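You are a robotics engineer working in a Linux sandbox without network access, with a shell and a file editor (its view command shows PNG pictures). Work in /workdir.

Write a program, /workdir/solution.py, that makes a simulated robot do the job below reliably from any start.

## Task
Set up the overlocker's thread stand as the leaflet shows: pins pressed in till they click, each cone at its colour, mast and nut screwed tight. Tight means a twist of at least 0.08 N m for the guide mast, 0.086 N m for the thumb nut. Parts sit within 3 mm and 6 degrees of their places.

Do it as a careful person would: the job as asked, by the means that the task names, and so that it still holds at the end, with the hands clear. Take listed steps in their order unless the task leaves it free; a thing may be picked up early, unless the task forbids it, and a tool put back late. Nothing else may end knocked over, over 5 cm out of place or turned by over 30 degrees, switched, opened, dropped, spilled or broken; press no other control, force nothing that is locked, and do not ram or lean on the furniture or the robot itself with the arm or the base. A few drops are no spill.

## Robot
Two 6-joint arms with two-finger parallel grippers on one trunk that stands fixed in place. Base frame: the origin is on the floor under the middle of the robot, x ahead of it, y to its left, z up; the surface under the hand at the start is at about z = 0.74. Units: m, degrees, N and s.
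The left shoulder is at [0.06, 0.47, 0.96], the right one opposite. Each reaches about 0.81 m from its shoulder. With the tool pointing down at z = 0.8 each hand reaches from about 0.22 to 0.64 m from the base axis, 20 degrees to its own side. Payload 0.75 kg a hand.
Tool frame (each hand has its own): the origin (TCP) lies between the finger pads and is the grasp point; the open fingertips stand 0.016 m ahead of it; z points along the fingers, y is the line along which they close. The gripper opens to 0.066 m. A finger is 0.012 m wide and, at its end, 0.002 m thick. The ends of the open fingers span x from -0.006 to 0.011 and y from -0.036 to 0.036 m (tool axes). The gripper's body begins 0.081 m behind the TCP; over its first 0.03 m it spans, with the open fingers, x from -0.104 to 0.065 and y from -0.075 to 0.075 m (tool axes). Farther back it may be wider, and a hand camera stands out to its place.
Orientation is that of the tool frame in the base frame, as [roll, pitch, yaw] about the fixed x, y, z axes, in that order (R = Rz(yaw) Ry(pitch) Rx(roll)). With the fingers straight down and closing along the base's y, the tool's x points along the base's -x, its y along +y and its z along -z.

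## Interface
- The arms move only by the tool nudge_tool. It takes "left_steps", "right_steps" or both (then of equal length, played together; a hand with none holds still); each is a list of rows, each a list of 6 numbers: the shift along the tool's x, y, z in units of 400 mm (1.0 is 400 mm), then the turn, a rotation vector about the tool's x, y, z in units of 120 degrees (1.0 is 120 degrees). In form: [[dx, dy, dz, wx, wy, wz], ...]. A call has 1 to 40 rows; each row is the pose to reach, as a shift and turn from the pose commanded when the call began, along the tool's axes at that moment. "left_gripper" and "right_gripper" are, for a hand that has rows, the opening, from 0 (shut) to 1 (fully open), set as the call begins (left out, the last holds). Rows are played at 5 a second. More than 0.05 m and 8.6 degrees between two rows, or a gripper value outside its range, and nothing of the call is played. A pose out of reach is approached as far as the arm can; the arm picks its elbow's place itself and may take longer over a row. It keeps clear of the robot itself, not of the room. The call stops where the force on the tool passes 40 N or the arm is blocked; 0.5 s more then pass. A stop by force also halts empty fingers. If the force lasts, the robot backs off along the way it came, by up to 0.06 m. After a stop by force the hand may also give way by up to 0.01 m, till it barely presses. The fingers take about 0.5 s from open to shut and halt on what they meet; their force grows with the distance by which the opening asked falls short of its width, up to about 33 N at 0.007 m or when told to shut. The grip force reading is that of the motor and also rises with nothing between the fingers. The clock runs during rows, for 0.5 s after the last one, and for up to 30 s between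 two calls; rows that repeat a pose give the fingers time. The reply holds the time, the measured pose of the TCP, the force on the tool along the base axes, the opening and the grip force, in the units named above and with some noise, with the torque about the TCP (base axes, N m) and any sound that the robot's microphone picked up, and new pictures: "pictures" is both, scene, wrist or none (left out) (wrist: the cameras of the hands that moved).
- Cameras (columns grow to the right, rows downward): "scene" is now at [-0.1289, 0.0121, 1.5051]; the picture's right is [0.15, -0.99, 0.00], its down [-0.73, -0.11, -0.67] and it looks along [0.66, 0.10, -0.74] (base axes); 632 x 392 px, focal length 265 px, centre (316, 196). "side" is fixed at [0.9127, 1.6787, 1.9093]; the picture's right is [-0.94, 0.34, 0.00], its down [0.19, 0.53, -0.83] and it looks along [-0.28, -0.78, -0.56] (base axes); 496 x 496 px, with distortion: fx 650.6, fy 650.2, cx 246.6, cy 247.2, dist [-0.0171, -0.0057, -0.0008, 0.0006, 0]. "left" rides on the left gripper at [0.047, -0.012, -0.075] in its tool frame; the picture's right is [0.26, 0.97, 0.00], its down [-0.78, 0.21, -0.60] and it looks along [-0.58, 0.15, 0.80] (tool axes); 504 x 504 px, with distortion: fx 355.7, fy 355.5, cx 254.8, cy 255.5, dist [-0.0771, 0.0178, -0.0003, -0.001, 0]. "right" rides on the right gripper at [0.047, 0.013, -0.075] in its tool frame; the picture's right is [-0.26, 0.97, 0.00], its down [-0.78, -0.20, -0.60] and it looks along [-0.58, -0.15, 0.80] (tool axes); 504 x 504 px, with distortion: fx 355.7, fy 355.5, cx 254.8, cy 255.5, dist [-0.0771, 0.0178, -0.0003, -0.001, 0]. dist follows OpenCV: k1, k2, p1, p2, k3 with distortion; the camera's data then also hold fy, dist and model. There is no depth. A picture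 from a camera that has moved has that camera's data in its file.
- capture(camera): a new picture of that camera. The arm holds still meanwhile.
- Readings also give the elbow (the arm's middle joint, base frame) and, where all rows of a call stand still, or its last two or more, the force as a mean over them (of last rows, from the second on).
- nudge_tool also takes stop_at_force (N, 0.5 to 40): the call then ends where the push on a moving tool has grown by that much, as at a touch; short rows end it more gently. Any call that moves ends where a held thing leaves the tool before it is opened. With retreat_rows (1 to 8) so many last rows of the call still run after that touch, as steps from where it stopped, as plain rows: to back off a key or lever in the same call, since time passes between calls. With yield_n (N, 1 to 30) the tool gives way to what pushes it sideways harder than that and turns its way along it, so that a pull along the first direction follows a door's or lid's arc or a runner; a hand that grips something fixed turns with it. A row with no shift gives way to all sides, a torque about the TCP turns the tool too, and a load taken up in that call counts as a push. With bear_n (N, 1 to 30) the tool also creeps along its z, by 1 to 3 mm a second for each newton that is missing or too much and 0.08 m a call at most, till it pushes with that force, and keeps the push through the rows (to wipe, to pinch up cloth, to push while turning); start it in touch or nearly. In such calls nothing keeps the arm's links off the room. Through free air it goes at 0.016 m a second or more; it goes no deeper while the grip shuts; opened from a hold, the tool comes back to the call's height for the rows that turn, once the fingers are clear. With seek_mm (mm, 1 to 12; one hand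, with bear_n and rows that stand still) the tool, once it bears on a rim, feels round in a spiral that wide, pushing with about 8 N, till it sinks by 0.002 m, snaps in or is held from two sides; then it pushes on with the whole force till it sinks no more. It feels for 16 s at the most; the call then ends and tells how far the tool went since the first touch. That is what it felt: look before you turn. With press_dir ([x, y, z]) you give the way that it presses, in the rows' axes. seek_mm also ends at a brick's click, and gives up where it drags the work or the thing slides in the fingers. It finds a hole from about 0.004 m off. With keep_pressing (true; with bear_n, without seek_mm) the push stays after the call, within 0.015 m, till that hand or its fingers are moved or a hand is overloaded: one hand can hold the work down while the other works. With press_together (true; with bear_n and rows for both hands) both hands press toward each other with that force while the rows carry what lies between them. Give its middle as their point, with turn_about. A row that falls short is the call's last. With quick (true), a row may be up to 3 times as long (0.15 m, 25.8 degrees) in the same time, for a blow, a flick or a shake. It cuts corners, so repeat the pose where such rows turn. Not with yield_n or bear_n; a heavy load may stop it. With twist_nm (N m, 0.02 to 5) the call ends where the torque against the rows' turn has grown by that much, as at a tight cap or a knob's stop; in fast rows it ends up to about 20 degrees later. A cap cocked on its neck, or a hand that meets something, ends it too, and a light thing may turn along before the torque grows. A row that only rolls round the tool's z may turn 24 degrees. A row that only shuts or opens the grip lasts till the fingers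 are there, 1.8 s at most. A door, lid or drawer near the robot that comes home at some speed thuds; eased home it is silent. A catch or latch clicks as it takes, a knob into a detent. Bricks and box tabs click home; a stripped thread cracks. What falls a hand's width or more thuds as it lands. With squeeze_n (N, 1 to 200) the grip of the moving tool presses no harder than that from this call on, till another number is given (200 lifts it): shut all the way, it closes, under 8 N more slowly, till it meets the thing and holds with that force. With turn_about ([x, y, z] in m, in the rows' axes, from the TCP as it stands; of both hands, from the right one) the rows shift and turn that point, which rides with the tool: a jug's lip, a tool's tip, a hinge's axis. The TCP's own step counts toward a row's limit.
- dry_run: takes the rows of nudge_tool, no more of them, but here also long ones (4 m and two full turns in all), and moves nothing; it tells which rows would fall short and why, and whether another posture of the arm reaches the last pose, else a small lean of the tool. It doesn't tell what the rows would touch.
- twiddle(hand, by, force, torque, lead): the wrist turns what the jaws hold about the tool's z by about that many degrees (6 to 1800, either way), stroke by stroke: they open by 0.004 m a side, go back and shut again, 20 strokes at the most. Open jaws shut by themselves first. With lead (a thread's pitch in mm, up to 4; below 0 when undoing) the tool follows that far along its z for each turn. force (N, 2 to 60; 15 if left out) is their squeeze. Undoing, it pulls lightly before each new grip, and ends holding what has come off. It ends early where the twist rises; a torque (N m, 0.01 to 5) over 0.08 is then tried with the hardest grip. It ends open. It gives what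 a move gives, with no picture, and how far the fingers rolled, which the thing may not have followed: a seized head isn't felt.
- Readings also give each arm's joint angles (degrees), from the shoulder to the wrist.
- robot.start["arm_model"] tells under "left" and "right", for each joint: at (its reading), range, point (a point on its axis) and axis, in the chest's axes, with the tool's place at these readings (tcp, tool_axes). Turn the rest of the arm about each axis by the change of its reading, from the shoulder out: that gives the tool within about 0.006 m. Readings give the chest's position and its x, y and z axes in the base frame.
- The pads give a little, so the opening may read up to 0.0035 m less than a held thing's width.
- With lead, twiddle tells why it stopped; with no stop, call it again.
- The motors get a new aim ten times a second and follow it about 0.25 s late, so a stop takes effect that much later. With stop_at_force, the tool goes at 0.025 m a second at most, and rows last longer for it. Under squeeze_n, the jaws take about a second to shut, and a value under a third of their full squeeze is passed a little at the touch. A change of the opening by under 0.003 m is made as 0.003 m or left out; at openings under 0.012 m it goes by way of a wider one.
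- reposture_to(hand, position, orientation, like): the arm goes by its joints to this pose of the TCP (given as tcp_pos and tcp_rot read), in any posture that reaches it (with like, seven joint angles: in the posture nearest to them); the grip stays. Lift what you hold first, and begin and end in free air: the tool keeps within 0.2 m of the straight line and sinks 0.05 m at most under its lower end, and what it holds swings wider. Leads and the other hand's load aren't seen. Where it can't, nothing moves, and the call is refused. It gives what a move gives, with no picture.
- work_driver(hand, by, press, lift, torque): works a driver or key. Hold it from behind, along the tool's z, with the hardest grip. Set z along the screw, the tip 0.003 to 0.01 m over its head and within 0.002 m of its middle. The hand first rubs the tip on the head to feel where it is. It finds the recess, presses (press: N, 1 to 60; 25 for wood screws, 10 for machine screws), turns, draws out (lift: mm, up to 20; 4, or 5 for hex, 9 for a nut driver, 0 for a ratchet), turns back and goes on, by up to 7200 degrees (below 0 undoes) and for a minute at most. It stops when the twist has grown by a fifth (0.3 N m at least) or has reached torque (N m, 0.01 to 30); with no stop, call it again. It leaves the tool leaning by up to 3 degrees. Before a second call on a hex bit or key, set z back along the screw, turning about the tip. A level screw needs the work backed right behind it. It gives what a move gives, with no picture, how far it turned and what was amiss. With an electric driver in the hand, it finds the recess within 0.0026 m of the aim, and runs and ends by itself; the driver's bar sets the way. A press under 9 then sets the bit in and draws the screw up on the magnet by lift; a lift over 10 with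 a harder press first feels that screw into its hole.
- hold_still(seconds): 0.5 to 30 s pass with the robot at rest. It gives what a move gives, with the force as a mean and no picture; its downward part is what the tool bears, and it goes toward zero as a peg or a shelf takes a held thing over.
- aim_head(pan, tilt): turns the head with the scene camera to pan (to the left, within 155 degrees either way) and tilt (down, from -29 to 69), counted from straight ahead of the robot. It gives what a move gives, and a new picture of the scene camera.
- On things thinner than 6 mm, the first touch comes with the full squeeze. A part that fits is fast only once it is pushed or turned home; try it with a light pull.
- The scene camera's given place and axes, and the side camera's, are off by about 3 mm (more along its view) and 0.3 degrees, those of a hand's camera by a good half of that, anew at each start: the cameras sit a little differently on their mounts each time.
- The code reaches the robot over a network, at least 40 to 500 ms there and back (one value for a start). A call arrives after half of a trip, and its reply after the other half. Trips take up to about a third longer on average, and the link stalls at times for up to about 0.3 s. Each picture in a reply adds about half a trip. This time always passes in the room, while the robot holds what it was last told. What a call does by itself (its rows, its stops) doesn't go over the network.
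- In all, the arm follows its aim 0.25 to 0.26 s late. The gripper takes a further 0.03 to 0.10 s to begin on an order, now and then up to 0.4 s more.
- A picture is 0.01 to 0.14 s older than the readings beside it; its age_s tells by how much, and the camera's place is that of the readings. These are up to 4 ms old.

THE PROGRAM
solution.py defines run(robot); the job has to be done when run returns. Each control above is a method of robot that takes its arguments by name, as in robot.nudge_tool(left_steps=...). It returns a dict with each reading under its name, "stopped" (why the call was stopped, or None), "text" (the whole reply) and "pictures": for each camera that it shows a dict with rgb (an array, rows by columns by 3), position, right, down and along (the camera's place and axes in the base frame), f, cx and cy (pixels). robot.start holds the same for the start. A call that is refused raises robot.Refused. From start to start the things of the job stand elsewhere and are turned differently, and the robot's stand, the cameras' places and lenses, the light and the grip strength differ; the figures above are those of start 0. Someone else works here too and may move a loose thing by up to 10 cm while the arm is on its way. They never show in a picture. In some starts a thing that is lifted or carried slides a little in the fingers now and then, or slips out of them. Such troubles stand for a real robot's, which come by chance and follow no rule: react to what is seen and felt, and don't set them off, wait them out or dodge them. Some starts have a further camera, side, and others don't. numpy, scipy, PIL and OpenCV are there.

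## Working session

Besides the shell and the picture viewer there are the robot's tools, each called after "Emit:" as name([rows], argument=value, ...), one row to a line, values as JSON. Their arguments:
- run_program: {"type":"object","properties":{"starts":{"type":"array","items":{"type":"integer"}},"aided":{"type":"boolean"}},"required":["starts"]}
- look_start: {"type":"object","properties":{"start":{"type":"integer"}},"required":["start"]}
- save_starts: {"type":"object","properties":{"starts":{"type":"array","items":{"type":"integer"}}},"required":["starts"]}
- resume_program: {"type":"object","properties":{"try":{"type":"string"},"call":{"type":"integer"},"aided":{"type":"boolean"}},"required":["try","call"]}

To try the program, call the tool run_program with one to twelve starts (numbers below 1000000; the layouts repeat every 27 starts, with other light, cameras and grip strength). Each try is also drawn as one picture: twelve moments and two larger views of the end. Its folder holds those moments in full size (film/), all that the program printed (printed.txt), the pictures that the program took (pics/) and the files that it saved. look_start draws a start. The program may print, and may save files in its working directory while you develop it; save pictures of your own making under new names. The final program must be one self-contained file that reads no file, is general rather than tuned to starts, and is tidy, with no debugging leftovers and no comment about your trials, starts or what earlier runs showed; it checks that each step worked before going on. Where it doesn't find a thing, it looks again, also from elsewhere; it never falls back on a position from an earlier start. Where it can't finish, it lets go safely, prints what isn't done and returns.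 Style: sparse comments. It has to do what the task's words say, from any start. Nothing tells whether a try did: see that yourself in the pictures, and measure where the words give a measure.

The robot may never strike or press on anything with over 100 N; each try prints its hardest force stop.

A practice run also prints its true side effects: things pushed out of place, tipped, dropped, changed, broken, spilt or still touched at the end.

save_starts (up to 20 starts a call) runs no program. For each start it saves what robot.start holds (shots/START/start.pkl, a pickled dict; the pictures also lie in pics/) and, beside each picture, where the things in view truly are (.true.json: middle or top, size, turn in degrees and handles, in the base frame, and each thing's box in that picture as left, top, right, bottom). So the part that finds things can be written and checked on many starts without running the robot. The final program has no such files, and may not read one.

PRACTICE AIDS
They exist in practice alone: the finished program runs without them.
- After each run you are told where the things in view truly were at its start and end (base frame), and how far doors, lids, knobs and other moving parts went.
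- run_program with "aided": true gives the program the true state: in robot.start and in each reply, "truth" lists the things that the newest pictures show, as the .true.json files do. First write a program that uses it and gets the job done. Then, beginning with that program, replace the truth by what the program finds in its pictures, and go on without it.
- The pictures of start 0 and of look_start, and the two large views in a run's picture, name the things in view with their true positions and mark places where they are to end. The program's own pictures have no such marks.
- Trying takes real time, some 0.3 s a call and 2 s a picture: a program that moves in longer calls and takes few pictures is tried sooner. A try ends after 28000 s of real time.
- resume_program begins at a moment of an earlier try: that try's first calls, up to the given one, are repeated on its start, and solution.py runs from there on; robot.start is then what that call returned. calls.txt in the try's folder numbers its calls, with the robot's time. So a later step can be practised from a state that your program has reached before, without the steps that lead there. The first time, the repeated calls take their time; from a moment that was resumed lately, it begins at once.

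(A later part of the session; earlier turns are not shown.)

```bash
cd /workdir && cat src/c_view.py src/d_parts.py
```

```text
# ---------------------------------------------------------------- pictures

class View:
    """A picture, with the pose of its camera worked out from the arm's current calibration."""

    def __init__(self, picture, arm=None):
        self.rgb = picture["rgb"]
        self.K = np.array([[picture["f"], 0, picture["cx"]], [0, picture.get("fy", picture["f"]), picture["cy"]], [0, 0, 1]])
        self.dist = np.array(picture.get("dist", np.zeros(5)), float)
        self.arm = arm
        self.pose = camera_pose(picture)
        self.maps, self.anchored = {}, False
        if arm:
            self.q, self.opening = arm.q.copy(), arm.opening
            self.update()

    def update(self):
        self.pose = self.arm.camera(self.q)

    def project(self, points):
        c = (np.asarray(points, float) - self.pose.p) @ self.pose.R
        xy = np.clip(c[..., :2] / np.maximum(c[..., 2:], 1e-3), -1.5, 1.5)
        x, y = xy[..., 0], xy[..., 1]
        r2 = x * x + y * y
        k1, k2, p1, p2, k3 = self.dist
        g = 1 + r2 * (k1 + r2 * (k2 + r2 * k3))
        u = x * g + 2 * p1 * x * y + p2 * (r2 + 2 * x * x)
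        v = y * g + p1 * (r2 + 2 * y * y) + 2 * p2 * x * y
        return np.stack([self.K[0, 0] * u + self.K[0, 2], self.K[1, 1] * v + self.K[1, 2]], -1)

    def rays(self, pixels):
        pixels = np.asarray(pixels, float)
        xy = cv2.undistortPoints(pixels.reshape(-1, 1, 2), self.K, self.dist).reshape(pixels.shape)
        return unit(np.concatenate([xy, np.ones_like(xy[..., :1])], -1) @ self.pose.R.T)

    def on_level(self, pixels, z):
        d = self.rays(pixels)
        return self.pose.p + d * ((z - self.pose.p[2]) / np.minimum(d[..., 2], -1e-3))[..., None]

    def map(self, kind):
        if kind not in self.maps:
            self.maps[kind] = np.ascontiguousarray(MAPS[kind](self), np.float32)
        return self.maps[kind]

    def without(self, points, margin):
        """A copy in which all is left out that lies behind the points' outline."""
        view, free = copy(self), self.map("free").copy()
        outline = cv2.convexHull(self.project(points).astype(np.int32))
        cv2.polylines(cv2.fillConvexPoly(free, outline, 0), [outline], True, 0, int(2 * margin * self.K[0, 0] / norm(points[0] - self.pose.p)) + 1)
        view.maps = {"free": free}
        return view

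    def sample(self, kind, pixels):
        grid = pixels.reshape(-1, 2).astype(np.float32)
        n = len(grid)
        grid = np.resize(grid, (n // 1024 + 1, 1024, 2))
        image = self.map(kind)
        out = cv2.remap(image, grid, None, cv2.INTER_LINEAR, borderValue=0)
        return out.reshape(grid.shape[0] * 1024, -1)[:n].reshape(pixels.shape[:-1] + image.shape[2:])


def free_map(view):
    """1 where the picture is not covered by the hand's own fingers."""
    free = np.ones(view.rgb.shape[:2], np.uint8)
    tool = view.arm.pose(view.q)
    for side in (1, -1):
        outline = view.project(tool((FINGER[:12] + [0, view.opening / 2, 0]) * [1, side, 1]))
        border, foot = len(free) * (0.5 + 0.6 * side), view.project(tool([0.02, side * (view.opening / 2 + 0.005), -0.06]))
        outline = np.vstack([outline, foot, [border, outline[8:, 1].min()], [border, 2 * len(free)]])
        cv2.fillConvexPoly(free, cv2.convexHull(outline.round().astype(np.int32)), 0)
    return cv2.erode(free, np.ones((7, 7), np.uint8), borderValue=0)


def table_tones(view):
    pixels = view.project(GRID[35:120:3, 45:-45:3] + UP * TABLE)
    return view.sample("log", pixels)[view.sample("free", pixels) > 0.9]


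def tint_of(tones):
    return tones[..., [0, 2]] - tones[..., 1:2]


def tone_map(view):
    """Redness, blueness and brightness of each pixel against the table's wood."""
    tones = table_tones(view)
    wood = tones[norm(tint_of(tones) - view.arm.wood) < 0.07, 1]
    light = np.median(wood) if len(wood) > 20 else 4.9
    return np.dstack([tint_of(view.map("log")) - view.arm.wood, view.map("log")[..., 1] - light])


def colour_map(name):
    low, high = np.array(TONES[name], np.float32).T
    return lambda view: np.clip(np.minimum(view.map("tone") - low, high - view.map("tone")).min(2) * 15 + 0.5, 0, 1)


def grain_map(view):
    """The direction of edges as a doubled angle, longer the clearer the edge."""
    dx, dy = (cv2.Sobel(view.map("log"), cv2.CV_32F, *d, scale=0.125) for d in ((1, 0), (0, 1)))
    xx, xy, yy = (dx * dx).sum(2), (dx * dy).sum(2), (dy * dy).sum(2)
    return np.dstack([xx - yy, 2 * xy]) * (view.map("free") / (xx + yy + 0.005))[..., None]


TONES = {
    "yellow": ((-0.3, 0.28), (-5, -0.6), (-1.2, 1)), "green": ((-3, -0.6), (-1, 0.05), (-1.8, 1)),
    "red": ((0.62, 3), (-0.1, 1), (-3, 0.3)), "blue": ((-2, -0.3), (0.58, 2), (-2, 0.5)),
    "nut": ((0.16, 0.6), (-1, 0.03), (-0.7, 0.6)), "holder": ((-0.32, 0.02), (0.08, 0.45), (-3, -0.3)),
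    "plastic": ((-0.38, -0.12), (0.17, 0.48), (0.05, 2)), "wood": ((-0.07, 0.08), (-0.14, 0.1), (-0.8, 0.8)),
}
MAPS = {
    "free": free_map,
    "rgb": lambda v: cv2.GaussianBlur(v.rgb.astype(np.float32), (0, 0), 0.6),
    "log": lambda v: np.log(v.map("rgb") + 4),
    "white": lambda v: cv2.GaussianBlur(255 * (v.rgb.min(2) / 200) ** 1.6, (0, 0), 0.6),
    "tone": tone_map,
    "grain": lambda v: cv2.GaussianBlur(grain_map(v), (0, 0), 0.8),
    "busy": lambda v: norm(v.map("grain")) > 0.5,
    **{name: colour_map(name) for name in TONES},
}
CELL = 0.004
GRID = np.stack(np.meshgrid(np.arange(0.14, 0.84, CELL), np.arange(-0.68, 0.68, CELL), 0, indexing="ij"), -1)[:, :, 0]


def segment(a, b, n):
    """Points and tangents of an edge. Seen from the camera, the thing lies to the tangent's left."""
    a, b = np.array(a, float), np.array(b, float)
    return np.hstack([a + ((np.arange(n) + 0.5) / n)[:, None] * (b - a), np.tile(unit(b - a), (n, 1))])


def circle(centre, radius, n, way=1):
    a = (np.arange(n) + 0.5) * 2 * np.pi / n
    out = np.c_[np.cos(a), np.sin(a), np.zeros(n)]
    return np.hstack([centre + radius * out, way * cross(UP, out)])


def find_edges(view, kind, pose, edges, reach):
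    """Looks across each edge of a model for the step in the map: pixels, inward normals, strengths."""
    points = pose(edges[:, :3])
    u = view.project(points)
    t = unit(view.project(points + edges[:, 3:] @ pose.R.T * 1e-4) - u)
    n = np.c_[t[:, 1], -t[:, 0]]
    s = np.arange(-reach - 1, reach + 1.1, 0.5)
    line = u[:, None] + s[:, None] * n[:, None]
    values = sum(view.sample(kind, line + k * t[:, None]) for k in (-1, 0, 1)) / 3
    free = view.sample("free", line) > 0.99
    step, s = values[:, 4:] - values[:, :-4], s[2:-2]
    step = (norm(step) if step.ndim == 3 else step) * (free[:, 4:] & free[:, :-4])
    peak = (step[:, 1:-1] >= step[:, :-2]) & (step[:, 1:-1] > step[:, 2:]) & (step[:, :-2] * step[:, 2:] != 0)
    k = np.argmax(peak * step[:, 1:-1] * np.exp(-0.8 * (s[1:-1] / reach) ** 2), 1) + 1
    i = np.arange(len(k))
    a, b, c = step[i, k - 1], step[i, k], step[i, k + 1]
    offset = s[k] + 0.5 * np.clip(0.5 * (a - c) / np.minimum(a - 2 * b + c, -1e-6), -1, 1)
    ground = values[i, k + 2]
    ground = (norm(ground) if ground.ndim == 2 else np.abs(ground)) + 15
    return u + n * offset[:, None], n, np.maximum(b, 0) * peak[i, k - 1] / ground, free[:, len(s) // 2 + 2]


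def search(model, views, pose, changes):
    """The pose, changed by the one of the given shifts and turns under which the model's edges show best."""
    score, count = 0, 1
    for view in views:
        edges = model(pose.inv()(view.pose.p))[1]
        edges = edges[::len(edges) // 100 + 1]
        points = pose(edges[:, :3])
        t = unit(view.project(points + edges[:, 3:] @ pose.R.T * 1e-4) - view.project(points))
        across = np.c_[t[:, 1] ** 2 - t[:, 0] ** 2, -2 * t[:, 0] * t[:, 1]]
        pixels = view.project(points + changes[:, None, :3] + cross(changes[:, None, 3:], points - pose.p))
        score = score + (view.sample("grain", pixels) * across).sum((1, 2))
        count += view.sample("free", pixels).sum(1).max()
    best = changes[np.argmax(score)]
    return pose.moved(best[:3], best[3:]), np.max(score) / count


def lattice(*spans):
    """All combinations of changes; a span is (direction of six numbers, reach, step)."""
    steps = [np.arange(-int(reach / step), int(reach / step) + 1) * step for _, reach, step in spans]
    return np.stack(np.meshgrid(*steps), -1).reshape(-1, len(spans)) @ np.array([s[0] for s in spans], float)


class Fit:
    """Fits a thing's pose to the edges in some views. Spread is the prior's, in shift and turn."""

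    def __init__(self, model, views, pose, spread, reaches=(8, 4, 2.5), faint=0.06):
        prior, spread = pose, np.maximum(spread, 1e-6)
        for reach in reaches:
            found = []
            for view in views:
                kind, edges = model(pose.inv()(view.pose.p))
                pixels, normals, strength, shown = find_edges(view, kind, pose, edges, reach)
                found.append((view, edges[shown, :3], pixels[shown], normals[shown], strength[shown]))
            trust = np.concatenate([np.clip(f[4] / faint - 1, 0, 1) for f in found])
            for scale in (reach / 2, reach / 3, reach / 4, reach / 5):
                miss, J = self.misses(found, pose)
                scale = max(scale, 0.6)
                w = trust / (1 + (miss / scale) ** 2) ** 2
                self.info = J.T @ (J * w[:, None])
                pull = (2 * scale / spread) ** 2
                d = np.linalg.solve(self.info + np.diag(pull), pull * pose.to(prior) - J.T @ (w * miss))
                pose = pose.moved(d[:3], d[3:])
        miss = self.misses(found, pose)[0]
        good = (np.abs(miss) < 1) & (trust > 0.3)
        self.pose, self.count, self.share = pose, int(good.sum()), good.sum() / max(len(good), 1)
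        self.rms = np.sqrt((miss[good] ** 2).sum() / max(self.count, 1))
        self.doubt = np.sqrt(np.diag(np.linalg.inv(self.info + np.diag(1 / spread ** 2))))

    @staticmethod
    def misses(found, pose):
        misses, rows = [], []
        for view, local, pixels, normals, _ in found:
            points = pose(local)
            u = view.project(points[None] + np.vstack([np.zeros(3), np.eye(3) * 1e-5])[:, None])
            along = (u * normals).sum(-1)
            slope = (along[1:] - along[0]).T / 1e-5
            misses.append(along[0] - (pixels * normals).sum(-1))
            rows.append(np.hstack([slope, cross(points - pose.p, slope)]))
        return np.concatenate(misses), np.vstack(rows)


# ---------------------------------------------------------------- the parts, each with its origin under its middle

COLOURS = ("yellow", "green", "red", "blue")
BASE_TOP = 0.018
HOLES = np.array([[x, -0.016, BASE_TOP] for x in (-0.108, -0.036, 0.036, 0.108)])
STUD = np.array([0.0, 0.042, BASE_TOP])


def base_edges(inner):
    z = BASE_TOP
    edges = [segment((0.15, -0.06, z), (0.15, 0.06, z), 24), segment((0.15, 0.06, z), (-0.15, 0.06, z), 56),
             segment((-0.15, 0.06, z), (-0.15, -0.06, z), 24)]
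    for a, b in np.r_[-0.15, np.c_[HOLES[:, 0] - 0.016, HOLES[:, 0] + 0.016].ravel(), 0.15].reshape(-1, 2):
        edges.append(segment((a + 0.002, -0.06, z), (b - 0.002, -0.06, z), 7))
    for hole in HOLES if inner else ():
        a, b = hole[0] - 0.016, hole[0] + 0.016
        edges += [circle(hole, 0.0043, 14, -1), segment((a, -0.059, z), (a, -0.049, z), 4),
                  segment((a + 0.001, -0.048, z), (b - 0.001, -0.048, z), 8), segment((b, -0.049, z), (b, -0.059, z), 4)]
    return np.vstack(edges)


BASE_RIM, BASE_EDGES = base_edges(False), base_edges(True)


def base_rim(eye):
    return "white", BASE_RIM


def base_model(eye):
    return "white", BASE_EDGES


BAR = -0.058
GUIDE_TOP = 0.012
GUIDE_CORNERS = [(0.007, -0.011), (0.007, BAR + 0.008), (0.125, BAR + 0.008), (0.125, BAR - 0.008)]
GUIDE_CORNERS += [(-x, y) for x, y in GUIDE_CORNERS[::-1]]
HUB = circle(UP * GUIDE_TOP, 0.012, 24)
GUIDE_EDGES = np.vstack([segment((*b, GUIDE_TOP), (*a, GUIDE_TOP), int(norm(np.subtract(a, b)) / 0.005) + 2)
                         for a, b in zip(GUIDE_CORNERS, GUIDE_CORNERS[1:])]
                        + [HUB[HUB[:, 1] > -0.009], circle(UP * GUIDE_TOP, 0.0033, 12, -1)])

SEATS = {
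    "mast": [Pose(STUD)],
    "pin": [Pose(hole - UP * 0.014) for hole in HOLES],
    "holder": [Pose(hole) for hole in HOLES],
    "cone": [Pose(hole + UP * 0.0035) for hole in HOLES],
    "guide": [Pose(STUD + UP * 0.2)],
    "nut": [Pose(STUD + UP * (0.2 + GUIDE_TOP))],
}

# The round parts: height and radius along the side, and the rims that show.
PROFILES = {
    "pin": [(0, 0.0025), (0.0017, 0.004), (0.0888, 0.004), (0.09, 0.0028)],
    "mast": [(0, 0.011), (0.036, 0.011), (0.036, 0.0062), (0.195, 0.0062), (0.195, 0.0105), (0.2, 0.0105), (0.2, 0.0028), (0.224, 0.0028)],
    "holder": [(0, 0.028), (0.003, 0.028), (0.003, 0.0205), (0.032, 0.018), (0.034, 0.015)],
    "cone": [(0, 0.027), (0.007, 0.0293), (0.095, 0.0205), (0.098, 0.0152), (0.105, 0.0152)],
    "nut": [(0, 0.012), (0.004, 0.012), (0.004, 0.015), (0.018, 0.015), (0.018, 0.013), (0.02, 0.013)],
}
RIMS = {
    "pin": [(0.0017, 0.004), (0.0892, 0.0036)],
    "mast": [(0, 0.011), (0.036, 0.011), (0.195, 0.0105), (0.2, 0.0105), (0.2235, 0.0024)],
    "holder": [(0, 0.028), (0.003, 0.028), (0.034, 0.0044)],
    "cone": [(0.007, 0.0293), (0.095, 0.0205), (0.098, 0.0152), (0.105, 0.0152), (0.105, 0.0122)],
    "nut": [(0, 0.012), (0.004, 0.015), (0.018, 0.015), (0.02, 0.013)],
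}


def outline(kind, eye):
    """The edges of a round part that show from the eye."""
    profile = np.array(PROFILES[kind])
    edges = [circle(UP * z, r, int(10 + r * 800)) for z, r in RIMS[kind]]
    for (z0, r0), (z1, r1) in zip(profile, profile[1:]):
        if z1 - z0 > 0.01:
            c = (r0 + (r1 - r0) * (eye[2] - z0) / (z1 - z0)) / (np.hypot(eye[0], eye[1]) + 1e-6)
            for side in (1, -1) if abs(c) < 1 else ():
                out = rz(np.arctan2(eye[1], eye[0]) + side * np.arccos(c))[:, 0]
                edges.append(segment(out * r0 + UP * z0, out * r1 + UP * z1, int(4 + (z1 - z0) / 0.006)))
    edges = np.vstack(edges)
    ray = edges[:, None, :3] + unit(eye - edges[:, :3])[:, None] * np.geomspace(0.0007, 0.15, 30)[:, None]
    inside = norm(ray[..., :2]) < np.interp(ray[..., 2], *profile.T, left=0, right=0) - 0.0002
    return edges[~inside.any(1)]


# Until the nut clamps it, the guide hangs on the mast with its bar a little down.
DROOP = Pose(UP * 0.0008, rx(6.3 * RAD))


def mast_model(eye):
    edges = outline("mast", eye)
    return "rgb", edges[edges[:, 2] > 0.1]


def stud_model(eye):
    edges, hub = outline("mast", eye), HUB[HUB[:, 1] > -0.009]
    return "rgb", np.vstack([edges[edges[:, 2] > 0.2145], np.c_[DROOP(hub[:, :3]) + UP * 0.2, hub[:, 3:]]])


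def balls_of(kind):
    """Balls (place, radius) that fill a part."""
    if kind == "base":
        return np.array([(x, y, 0.009, 0.01) for x in np.linspace(-0.142, 0.142, 21) for y in np.linspace(-0.052, 0.052, 9)]
                        + [(*STUD[:2], 0.028, 0.004)])
    if kind == "guide":
        return np.array([(x, BAR, 0.006, 0.009) for x in np.linspace(-0.118, 0.118, 21)]
                        + [(0, y, 0.006, 0.009) for y in np.linspace(-0.048, 0.004, 6)])
    z, r = np.array(PROFILES[kind]).T
    if r.max() < 0.012:
        heights = np.linspace(0.004, z[-1] - 0.002, int(z[-1] / 0.006))
        return np.c_[heights[:, None] * UP, np.interp(heights, z, r)]
    rings = [circle(UP * h, np.interp(h - 0.003, z, r) - 0.003, 12)[:, :3] for h in np.linspace(0.004, z[-1] - 0.003, int(z[-1] / 0.012) + 2)]
    return np.c_[np.vstack(rings), np.full(12 * len(rings), 0.004)]


BALLS = {kind: balls_of(kind) for kind in ("base", "guide", *PROFILES)}


class Part:
    def __init__(self, kind, pose, colour=None):
        self.kind, self.pose, self.colour = kind, pose, colour
        self.seat = self.slot = None
        self.fast = False

    def __str__(self):
        return f"{self.colour} {self.kind}" if self.colour else self.kind

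    def balls(self, pose=None):
        return placed(pose or self.pose, BALLS[self.kind])

    def model(self, eye):
        if self.kind in ("base", "guide"):
            return "white", BASE_EDGES if self.kind == "base" else GUIDE_EDGES
        return "rgb", outline(self.kind, eye)

    def above(self, height):
        """The model with only its edges above a height."""
        def model(eye):
            kind, edges = self.model(eye)
            return kind, edges[edges[:, 2] >= height]
        return model
```

```bash
cd /workdir && cat src/e_find.py src/f_plan.py
```

```text
# ---------------------------------------------------------------- finding

X, Y, Z, ROLL, PITCH, YAW = np.eye(6)
ON_TABLE = np.array([0.01, 0.01, 0.001, 0.003, 0.003, 0.1])
RACK_FLOOR, RACK_TOP = 0.006, 0.028


def level_map(views, kind, height):
    """A map's mean over the views on a level above the table, and how many views show each cell."""
    total = count = 0
    for view in views:
        pixels = view.project(GRID + UP * (TABLE + height))
        free = view.sample("free", pixels) * np.minimum(1, 0.6 / norm(GRID + UP * TABLE - view.pose.p)) ** 2
        total, count = total + view.sample(kind, pixels) * free, count + free
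    return (total / (count + 0.3)).astype(np.float32), count


def peaks(score, n, apart):
    score, found = score.copy(), []
    for _ in range(n):
        i = np.unravel_index(np.argmax(score), score.shape)
        found.append((score[i], GRID[i]))
        score[norm(GRID - GRID[i]) < apart] = -np.inf
    return found


def match(image, inside, around, reach, yaws=(0,)):
    """How well each cell is the origin of a shape that is set off from its surroundings, and the yaw of that."""
    cells = np.stack(np.meshgrid(*[np.arange(-int(reach / CELL), int(reach / CELL) + 1) * CELL] * 2, 0, indexing="ij"), -1)[:, :, 0]
    scores = []
    for yaw in yaws:
        x, y, _ = np.moveaxis(cells @ rz(yaw), -1, 0)
        a, b = inside(x, y), around(x, y)
        scores.append(cv2.filter2D(image, -1, (a / a.sum() - b / b.sum()).astype(np.float32), borderType=cv2.BORDER_CONSTANT))
    return np.max(scores, 0), np.array(yaws)[np.argmax(scores, 0)]


def cell_of(point):
    return tuple(np.clip(np.round((np.array(point) - GRID[0, 0])[..., :2] / CELL).astype(int), 0, np.array(GRID.shape[:2]) - 1).T)


def shown(view, points):
    return view.sample("free", view.project(points)) > 0.9


def hidden(eye, points, balls):
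    """Which of the points the balls hide from the eye."""
    ways, to = unit(points - eye), balls[:, :3] - eye
    along = ways @ to.T
    off = (to ** 2).sum(1) - along ** 2
    return ((off < (balls[:, 3] + 0.002) ** 2) & (along > 0) & (along < norm(points - eye)[:, None] - 0.008)).any(1)


def share_of(views, colour, points):
    """How much of the points has the colour, over the views that show them."""
    seen = [view.sample(colour, view.project(points))[shown(view, points)] for view in views]
    return np.concatenate(seen).sum() / (sum(map(len, seen)) + 1e-6)


def fit_base_freely(view, guess):
    """The base's pose in all six directions, as an uncalibrated camera sees it."""
    spread = np.r_[[0.03] * 3, [0.06] * 3]
    rough = Fit(base_rim, [view], guess, spread, (20, 12, 8))
    return Fit(base_model, [view], rough.pose, spread, (8, 5, 3, 2.5))


def base_guesses(views):
    def out(x, y):
        return np.maximum(abs(x) - 0.15, abs(y) - 0.06)
    score, yaws = match(level_map(views, "plastic", BASE_TOP)[0], lambda x, y: out(x, y) < -0.005,
                        lambda x, y: abs(out(x, y) - 0.015) < 0.01, 0.19, np.arange(0, 180, 6) * RAD)
    return [flat(*p[:2], yaws[cell_of(p)] + half) for s, p in peaks(score, 2, 0.1) if s > 0.2 for half in (0, np.pi)]


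def sight_base(view, guess=None):
    """A good fit of the bare base in one view, or None."""
    for pose in [guess] if guess else base_guesses([view]):
        if shown(view, pose(BASE_EDGES[:, :3])).mean() > 0.5:
            fit = fit_base_freely(view, pose)
            labels = [share_of([view], c, fit.pose([hole - Y[:3] * 0.038])) for c, hole in zip(COLOURS, HOLES)]
            if fit.count > 110 and fit.share > 0.8 and sum(labels) > 1.5:
                return fit
    return None


def calibrate(arms, sightings, base):
    """Fits both arms' errors and the base's pose to sightings (view, base in the camera, information)."""
    prior = 1 / np.r_[CAL_SPREAD, CAL_SPREAD, 0.05, 0.05, 0.3] ** 2
    floor = np.diag(np.r_[[0.0002] * 3, [0.04 * RAD] * 3] ** 2)
    for round_ in range(8):
        H, g = np.diag(prior), -prior * np.r_[arms[0].cal, arms[1].cal, 0, 0, 0]
        for view, relative, info in sightings:
            view.update()
            seen = view.pose @ relative
            Jc = view.arm.camera_jacobian(view.q)
            Jc[:3] += cross(Jc[3:].T, seen.p - view.pose.p).T
            J = np.zeros((6, len(prior)))
            k = 18 * arms.index(view.arm)
            J[:, k:k + 18] = Jc
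            J[[0, 1, 5], [36, 37, 38]] = -1
            miss = seen.to(base)
            W = np.linalg.inv((0.3 ** 2 * np.linalg.inv(info + np.eye(6)) + floor) * max(1, norm(relative.p) / 0.5) ** 4)
            W /= 1 + (miss @ W @ miss / 24 if round_ > 2 else 0)
            H += J.T @ W @ J
            g += J.T @ W @ miss
        d = np.linalg.solve(H, g)
        arms[0].cal, arms[1].cal = arms[0].cal + d[:18], arms[1].cal + d[18:36]
        base = base.moved(np.r_[d[36:38], 0], UP * d[38])
    return base


def locate(part, views, reach, model=None):
    """Fits a part that stands on the table or in the rack, starting from where it was thought to be."""
    views = [view for view in views if shown(view, part.balls()[:, :3]).mean() > 0.25]
    if not views:
        return None
    views = sorted(views, key=lambda view: norm(view.pose.p - part.pose.p))[:5]
    step = max(reach / 12, norm(views[0].pose.p - part.pose.p) / 250)
    spread, pose = ON_TABLE, part.pose
    racked = part.kind in ("pin", "mast")
    model = model or (part.above(RACK_TOP - RACK_FLOOR + 0.002) if racked else part.model)
    pose = search(model, views, pose, lattice((X, reach, step), (Y, reach, step)))[0]
    if racked:
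        lean = step / PROFILES[part.kind][-1][0]
        pose = search(model, views, pose, lattice((ROLL + Y * 0.02, 6 * lean, lean), (PITCH - X * 0.02, 6 * lean, lean),
                                                  (X, 2 * step, step), (Y, 2 * step, step)))[0]
        spread = np.array([0.003, 0.003, 0.001, 0.04, 0.04, 0.1])
    if part.kind == "guide":
        pose = search(model, views, pose, lattice((X, 2 * step, step), (Y, 2 * step, step), (Z, 0.014, 0.0035), (YAW, 0.06, 0.02)))[0]
        spread = np.array([0.01, 0.01, 0.01, 0.15, 0.1, 0.1])
    return Fit(model, views, pose, spread, (6, 4, 2.5) if part.kind == "guide" else (3, 2.5))


def rod_map(views, radius, heights):
    """Where an upright rod's two sides show."""
    total = count = 0
    cells = GRID.astype(np.float32)
    for view in views:
        side = unit(cross(cells - view.pose.p, UP)) * radius
        for height in heights:
            points = cells + UP * (TABLE + height)
            pixels = view.project(points)
            t, wide = unit(view.project(points + UP * 0.002) - pixels), view.project(points + side) - pixels
            across = np.stack([t[..., 1] ** 2 - t[..., 0] ** 2, -2 * t[..., 0] * t[..., 1]], -1)
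            weight = view.sample("free", pixels) * np.minimum(1, 0.5 / norm(points - view.pose.p)) ** 2
            total = total + weight * np.minimum(*[(view.sample("grain", pixels + k * wide) * across).sum(-1) for k in (1, -1)])
            count = count + weight
    return total / (count + len(heights))


def candidates(views, kind, colour, n):
    """The likeliest places of a kind of part, as (score, pose)."""
    if kind == "guide":
        def out(x, y):
            return np.minimum(np.maximum(abs(x) - 0.125, abs(y - BAR) - 0.008), np.maximum(abs(x) - 0.008, abs(y + 0.02) - 0.032))
        score, yaws = match(level_map(views, "plastic", 0.018)[0], lambda x, y: out(x, y) < 0,
                            lambda x, y: abs(out(x, y) - 0.016) < 0.008, 0.17, np.arange(0, 360, 5) * RAD)
        return [(s, flat(*p[:2], yaws[cell_of(p)], TABLE + 0.006)) for s, p in peaks(score, n, 0.04)]
    if kind in ("pin", "mast"):
        score = rod_map(views, 0.004, (0.04, 0.06, 0.08)) if kind == "pin" else rod_map(views, 0.0062, (0.08, 0.13, 0.18))
        return [(s, flat(*p[:2], 0, TABLE + RACK_FLOOR)) for s, p in peaks(score, n, 0.024)]
    height, inner, outer = {"cone": (0.05, 0.022, 0.045), "holder": (0.012, 0.02, 0.04), "nut": (0.012, 0.012, 0.024)}[kind]
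    score, _ = match(level_map(views, colour or kind, height)[0], lambda x, y: np.hypot(x, y) < inner,
                     lambda x, y: abs(np.hypot(x, y) - outer) < 0.005, outer + 0.006)
    return [(s, flat(*p[:2])) for s, p in peaks(score, n, 2 * inner)]


# ---------------------------------------------------------------- planning

FINGER_PLANES = np.unique(ConvexHull(FINGER).equations.round(6), axis=0)
BODY_CORNERS = np.array([[box[i, 0], box[j, 1], box[k, 2]] for box in BODY for i, j, k in np.ndindex(2, 2, 2)])
HAND_BALLS = np.array([(0, y, -0.086, 0.03) for y in np.linspace(-0.06, 0.06, 5)] + [(0.04, 0, -0.083, 0.036)]
                      + [(x, 0, -0.116, 0.036) for x in (-0.09, -0.05)] + [(0, 0, z, 0.042) for z in (-0.13, -0.17, -0.21)])
FINGER_BALLS = np.array([(0.004, 0.002, 0.008, 0.009), (0.002, 0.006, -0.01, 0.016), (0, 0.014, -0.04, 0.03)])


FINGER_POINTS = np.vstack([FINGER[:-4] + (FINGER[4:] - FINGER[:-4]) * k for k in (0, 0.33, 0.67, 1)])
# The robot keeps its hands off its own platform, whose upper front edge runs along y through this x and z.
PLATFORM = np.array([0.18, 0.836])


def off_platform(arm, q, opening):
    points = np.vstack([BODY_CORNERS, *[(FINGER_POINTS + [0, opening / 2, 0]) * [1, side, 1] for side in (1, -1)]])
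    return (arm.chain(q)[0](points)[:, ::2] - PLATFORM).max(1).min()


def arm_balls(arm, q):
    tool, (_, _, elbow, wrist, _, _) = arm.pose(q), arm.chain(q)[1]
    fingers = [(FINGER_BALLS + [0, arm.opening / 2, 0, 0]) * [1, side, 1, 1] for side in (1, -1)]
    links = np.vstack([np.linspace(wrist, elbow, 8), np.linspace(elbow, arm.shoulder, 6)])
    return np.vstack([placed(tool, np.vstack([HAND_BALLS, *fingers])), np.c_[links, np.full(len(links), 0.05)]])


def crossing(paths):
    """Whether two arms would come close if they ran their paths at once."""
    (a, ours), (b, theirs) = paths.items()
    return any(Space(a, arm_balls(b, theirs[min(k, len(theirs) - 1)])).apart(ours[min(k, len(ours) - 1)], OPEN) < 0.05
               for k in range(max(len(ours), len(theirs))))


def strain(q):
    """The cost of a posture: near full stretch, a straight wrist and the joints' ends, the arm obeys badly."""
    margin = np.minimum(q - JOINT_LOW, JOINT_HIGH - q)[[0, 1, 3, 4, 5]]
    short = np.r_[(62 * RAD - q[2]) / (10 * RAD), (30 * RAD - q[4]) / (8 * RAD), (10 * RAD - margin) / (5 * RAD), q[2] / (8 * RAD) - 17]
    return (np.maximum(short, 0) ** 2).sum() + (q[3] / (60 * RAD)) ** 2 + (q[5] / (200 * RAD)) ** 2


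class Space:
    """The room an arm has: balls to keep clear of, and balls that only its fingers may touch."""

    def __init__(self, arm, balls, touch=np.zeros((0, 4))):
        self.arm, self.balls = arm, np.vstack([balls, touch])
        self.firm = np.arange(len(self.balls)) < len(balls)

    def gap(self, q, opening, load=None):
        """The least distance of the hand, the forearm or a load's balls from the table or anything on it."""
        tool = self.arm.pose(q)
        tips = tool.p[2] + (FINGER[:, ::2] @ tool.R[2, ::2]).min() - abs(tool.R[2, 1]) * (opening / 2 + 0.004)
        gaps = [self.apart(q, opening), tool(BODY_CORNERS)[:, 2].min() - TABLE, 3 * (tips - TABLE),
                3 * off_platform(self.arm, q, opening)]
        if load is not None:
            load = placed(tool, load[::len(load) // 40 + 1])
            near = self.balls[self.firm & (norm(self.balls[:, :3] - load[:, :3].mean(0)) < 0.18 + self.balls[:, 3])]
            gaps += [(norm(load[:, None, :3] - near[:, :3]) - load[:, 3:] - near[:, 3]).min(initial=1), (load[:, 2] - load[:, 3]).min() - TABLE]
        return min(gaps)

    def apart(self, q, opening):
        """The least distance of the hand or the forearm from the balls; the fingers' counts double."""
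        tool, (elbow, wrist) = self.arm.pose(q), self.arm.chain(q)[1][2:4]
        points, radii = self.balls[:, :3], self.balls[:, 3]
        along = np.clip((points - wrist) @ (elbow - wrist) / FOREARM ** 2, 0, 1)
        gaps = [(norm(points - wrist - along[:, None] * (elbow - wrist)) - radii).min() - 0.042]
        p = (points - tool.p) @ tool.R
        near = norm(p + Z[:3] * 0.08) < 0.23 + radii
        if near.any():
            p, r = p[near], radii[near]
            outside = np.maximum(np.abs(p[:, None] - BODY.mean(1)) - (BODY[:, 1] - BODY[:, 0]) / 2, 0)
            p[:, 1] = np.abs(p[:, 1]) - opening / 2
            finger = (p @ FINGER_PLANES[:, :3].T + FINGER_PLANES[:, 3]).max(1) - r
            gaps += [(norm(outside).min(1) - r).min(), 2 * finger[self.firm[near]].min(initial=1)]
        return min(gaps)

    def cost(self, poses, opening, near=None):
        """How awkward it is to take these poses one after another; infinite if it can't be done."""
        joints = []
        for pose in poses:
            joints.append(near := self.arm.solve(pose, near))
            if near is None:
                return np.inf
        gap = min(self.gap(q, opening) for q in joints)
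        return max(map(strain, joints)) + (max(0.025 - gap, 0) / 0.008) ** 2 if gap > 0.004 else np.inf

    def route(self, goal, opening, load=None):
        """A joint path to the goal pose that keeps clear. With a load the hand keeps its tilt on the way."""
        arm, rng = self.arm, np.random.default_rng(0)
        ends = [arm.q, arm.solve(goal)]
        if ends[1] is None or self.gap(ends[1], opening, load) < 0:
            raise Trouble("a place is out of reach")
        margins = [min(0.8 * g, g - 0.002) for g in (self.gap(q, opening, load) for q in ends)]

        def far(a, b):
            return np.abs(a - b) @ [0.4, 0.4, 0.3, 0.15, 0.15, 0.08]

        def leg(a, b):
            path = arm.sweep(b, a) if load is None else arm.line(arm.pose(b), 0.025, a)
            if path is None or far(path[-1], b) > 0.001:
                return None
            for q in rng.permutation([q for u, v in zip([a] + path, path) for q in ((u + v) / 2, v)]):
                need = min(0.03, *(margin + 0.08 * far(q, end) for margin, end in zip(margins, ends)))
                if q[2] > max(145 * RAD, ends[0][2], ends[1][2]) or self.gap(q, opening, load) < need:
                    return None
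            return path

        def shortened(vias):
            for k in range(len(vias) - 1, 0, -1):
                if path := leg(vias[0], vias[k]):
                    return path + shortened(vias[k:])
            return []

        if path := leg(*ends):
            return path
        trees = [[ends[:1]], [ends[1:]]]
        for k in range(3000):
            side = int(len(trees[0]) > len(trees[1])) if k % 3 else k % 2
            vias = trees[side][int(len(trees[side]) * rng.uniform() ** 2)]
            pose = arm.pose(vias[-1])
            back = level(arm.shoulder - pose.p) * 0.02 + UP * 0.04 - pose.axis * 0.02
            q = arm.solve(pose.moved((back + rng.normal(0, 0.04, 3)) * rng.uniform(0.4, 2), UP * rng.normal(0, min(k / 100, 0.5))))
            if q is not None and strain(q) < max(6, strain(vias[-1])) and leg(vias[-1], q):
                trees[side].append(vias + [q])
                for rest in sorted(trees[1 - side], key=lambda rest: far(rest[-1], q) + 0.1 * len(rest))[:3]:
                    chain = (vias + [q] + rest[::-1])[::1 - 2 * side]
                    if leg(q, rest[-1]) and (path := shortened(chain)) and far(path[-1], ends[1]) < 0.001:
                        return path
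        raise Trouble("there is no clear way")

    def viewpoint(self, points, distance, opening, screens, other=None, pitch=45 * RAD):
        """A tool pose whose camera sees the points past the screens, if possible across the line from another eye."""
        arm, point, options = self.arm, points.mean(0), []
        for heading in arm.heading(point) + np.arange(-90, 91, 15) * RAD:
            for tilt in np.arange(-15, 46, 10) * RAD:
                for far in (1, 1.3, 1.7):
                    pose = arm.aimed(point, heading, tilt, distance * far)
                    q = arm.solve(pose)
                    if q is not None:
                        sight = unit(point - pose(arm.mount.p))
                        cost = 0.3 * strain(q) + 3 * (far - 1) + ((np.arcsin(-sight[2]) - pitch) / (20 * RAD)) ** 2 + 0.5 * np.abs(q - arm.q).max()
                        options.append((cost + (0 if other is None else 14 * (level(sight) @ level(point - other)) ** 2), q, pose))
        best = np.inf, None
        for cost, q, pose in sorted(options, key=first):
            if cost < best[0] and self.gap(q, opening) > 0.03:
                cost += 12 * hidden(pose(arm.mount.p), points, screens).mean()
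                best = min(best, (cost, pose), key=first)
        return best[1]


# For each kind: height of the grip, width there, opening before, squeeze, best tilt, lift off its place, way down to its seat.
Handling = namedtuple("Handling", "height width opening squeeze tilt lift drop")
HANDLING = {
    "mast": Handling(0.135, 0.0124, 0.036, 200, 45, 0.04, 0.014),
    "pin": Handling(0.074, 0.008, 0.024, 200, 35, 0.04, 0.014),
    "holder": Handling(0.021, 0.038, 0.058, 15, 15, 0.03, 0.076),
    "cone": Handling(0.076, 0.045, 0.066, 14, 25, 0.03, 0.073),
    "guide": Handling(0.008, 0.014, 0.028, 200, 0, 0.04, 0.024),
    "nut": Handling(0.012, 0.03, 0.05, 200, 40, 0.03, 0.012),
}
HEADINGS = np.arange(-180, 180, 12) * RAD
APPROACH = 0.045


def grips(kind):
    """Ways to hold a part, as (cost, tool pose in the part's axes)."""
    how = HANDLING[kind]
    spots = [(UP * how.height, 0.0, 0)]
    if kind == "guide":
        spots = [((0, -0.035, how.height), h * RAD, 0) for h in (90, -90)]
        spots += [((x, BAR, how.height), h * RAD, 2) for x in (-0.021, 0.021) for h in (0, 180)]
    return [(extra + ((tilt - how.tilt) / 20) ** 2, Pose(point, tool_axes(heading, tilt * RAD)) @ Pose(-PAD))
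            for point, heading, extra in spots for tilt in range(-35, 56, 5 if kind == "guide" else 10)]


def best_turn(space, kind, grip, pose, rise):
    """The cheapest tool pose for a grip on a part at the pose, which the hand also rises from."""
    best = np.inf, None
    for heading in (0,) if kind == "guide" else HEADINGS:
        tool = pose @ Pose(R=rz(heading)) @ grip
        poses = [tool, tool.moved(-tool.axis * APPROACH), tool.moved(UP * rise)]
        best = min(best, (space.cost(poses, HANDLING[kind].opening), tool), key=first)
    return best
```

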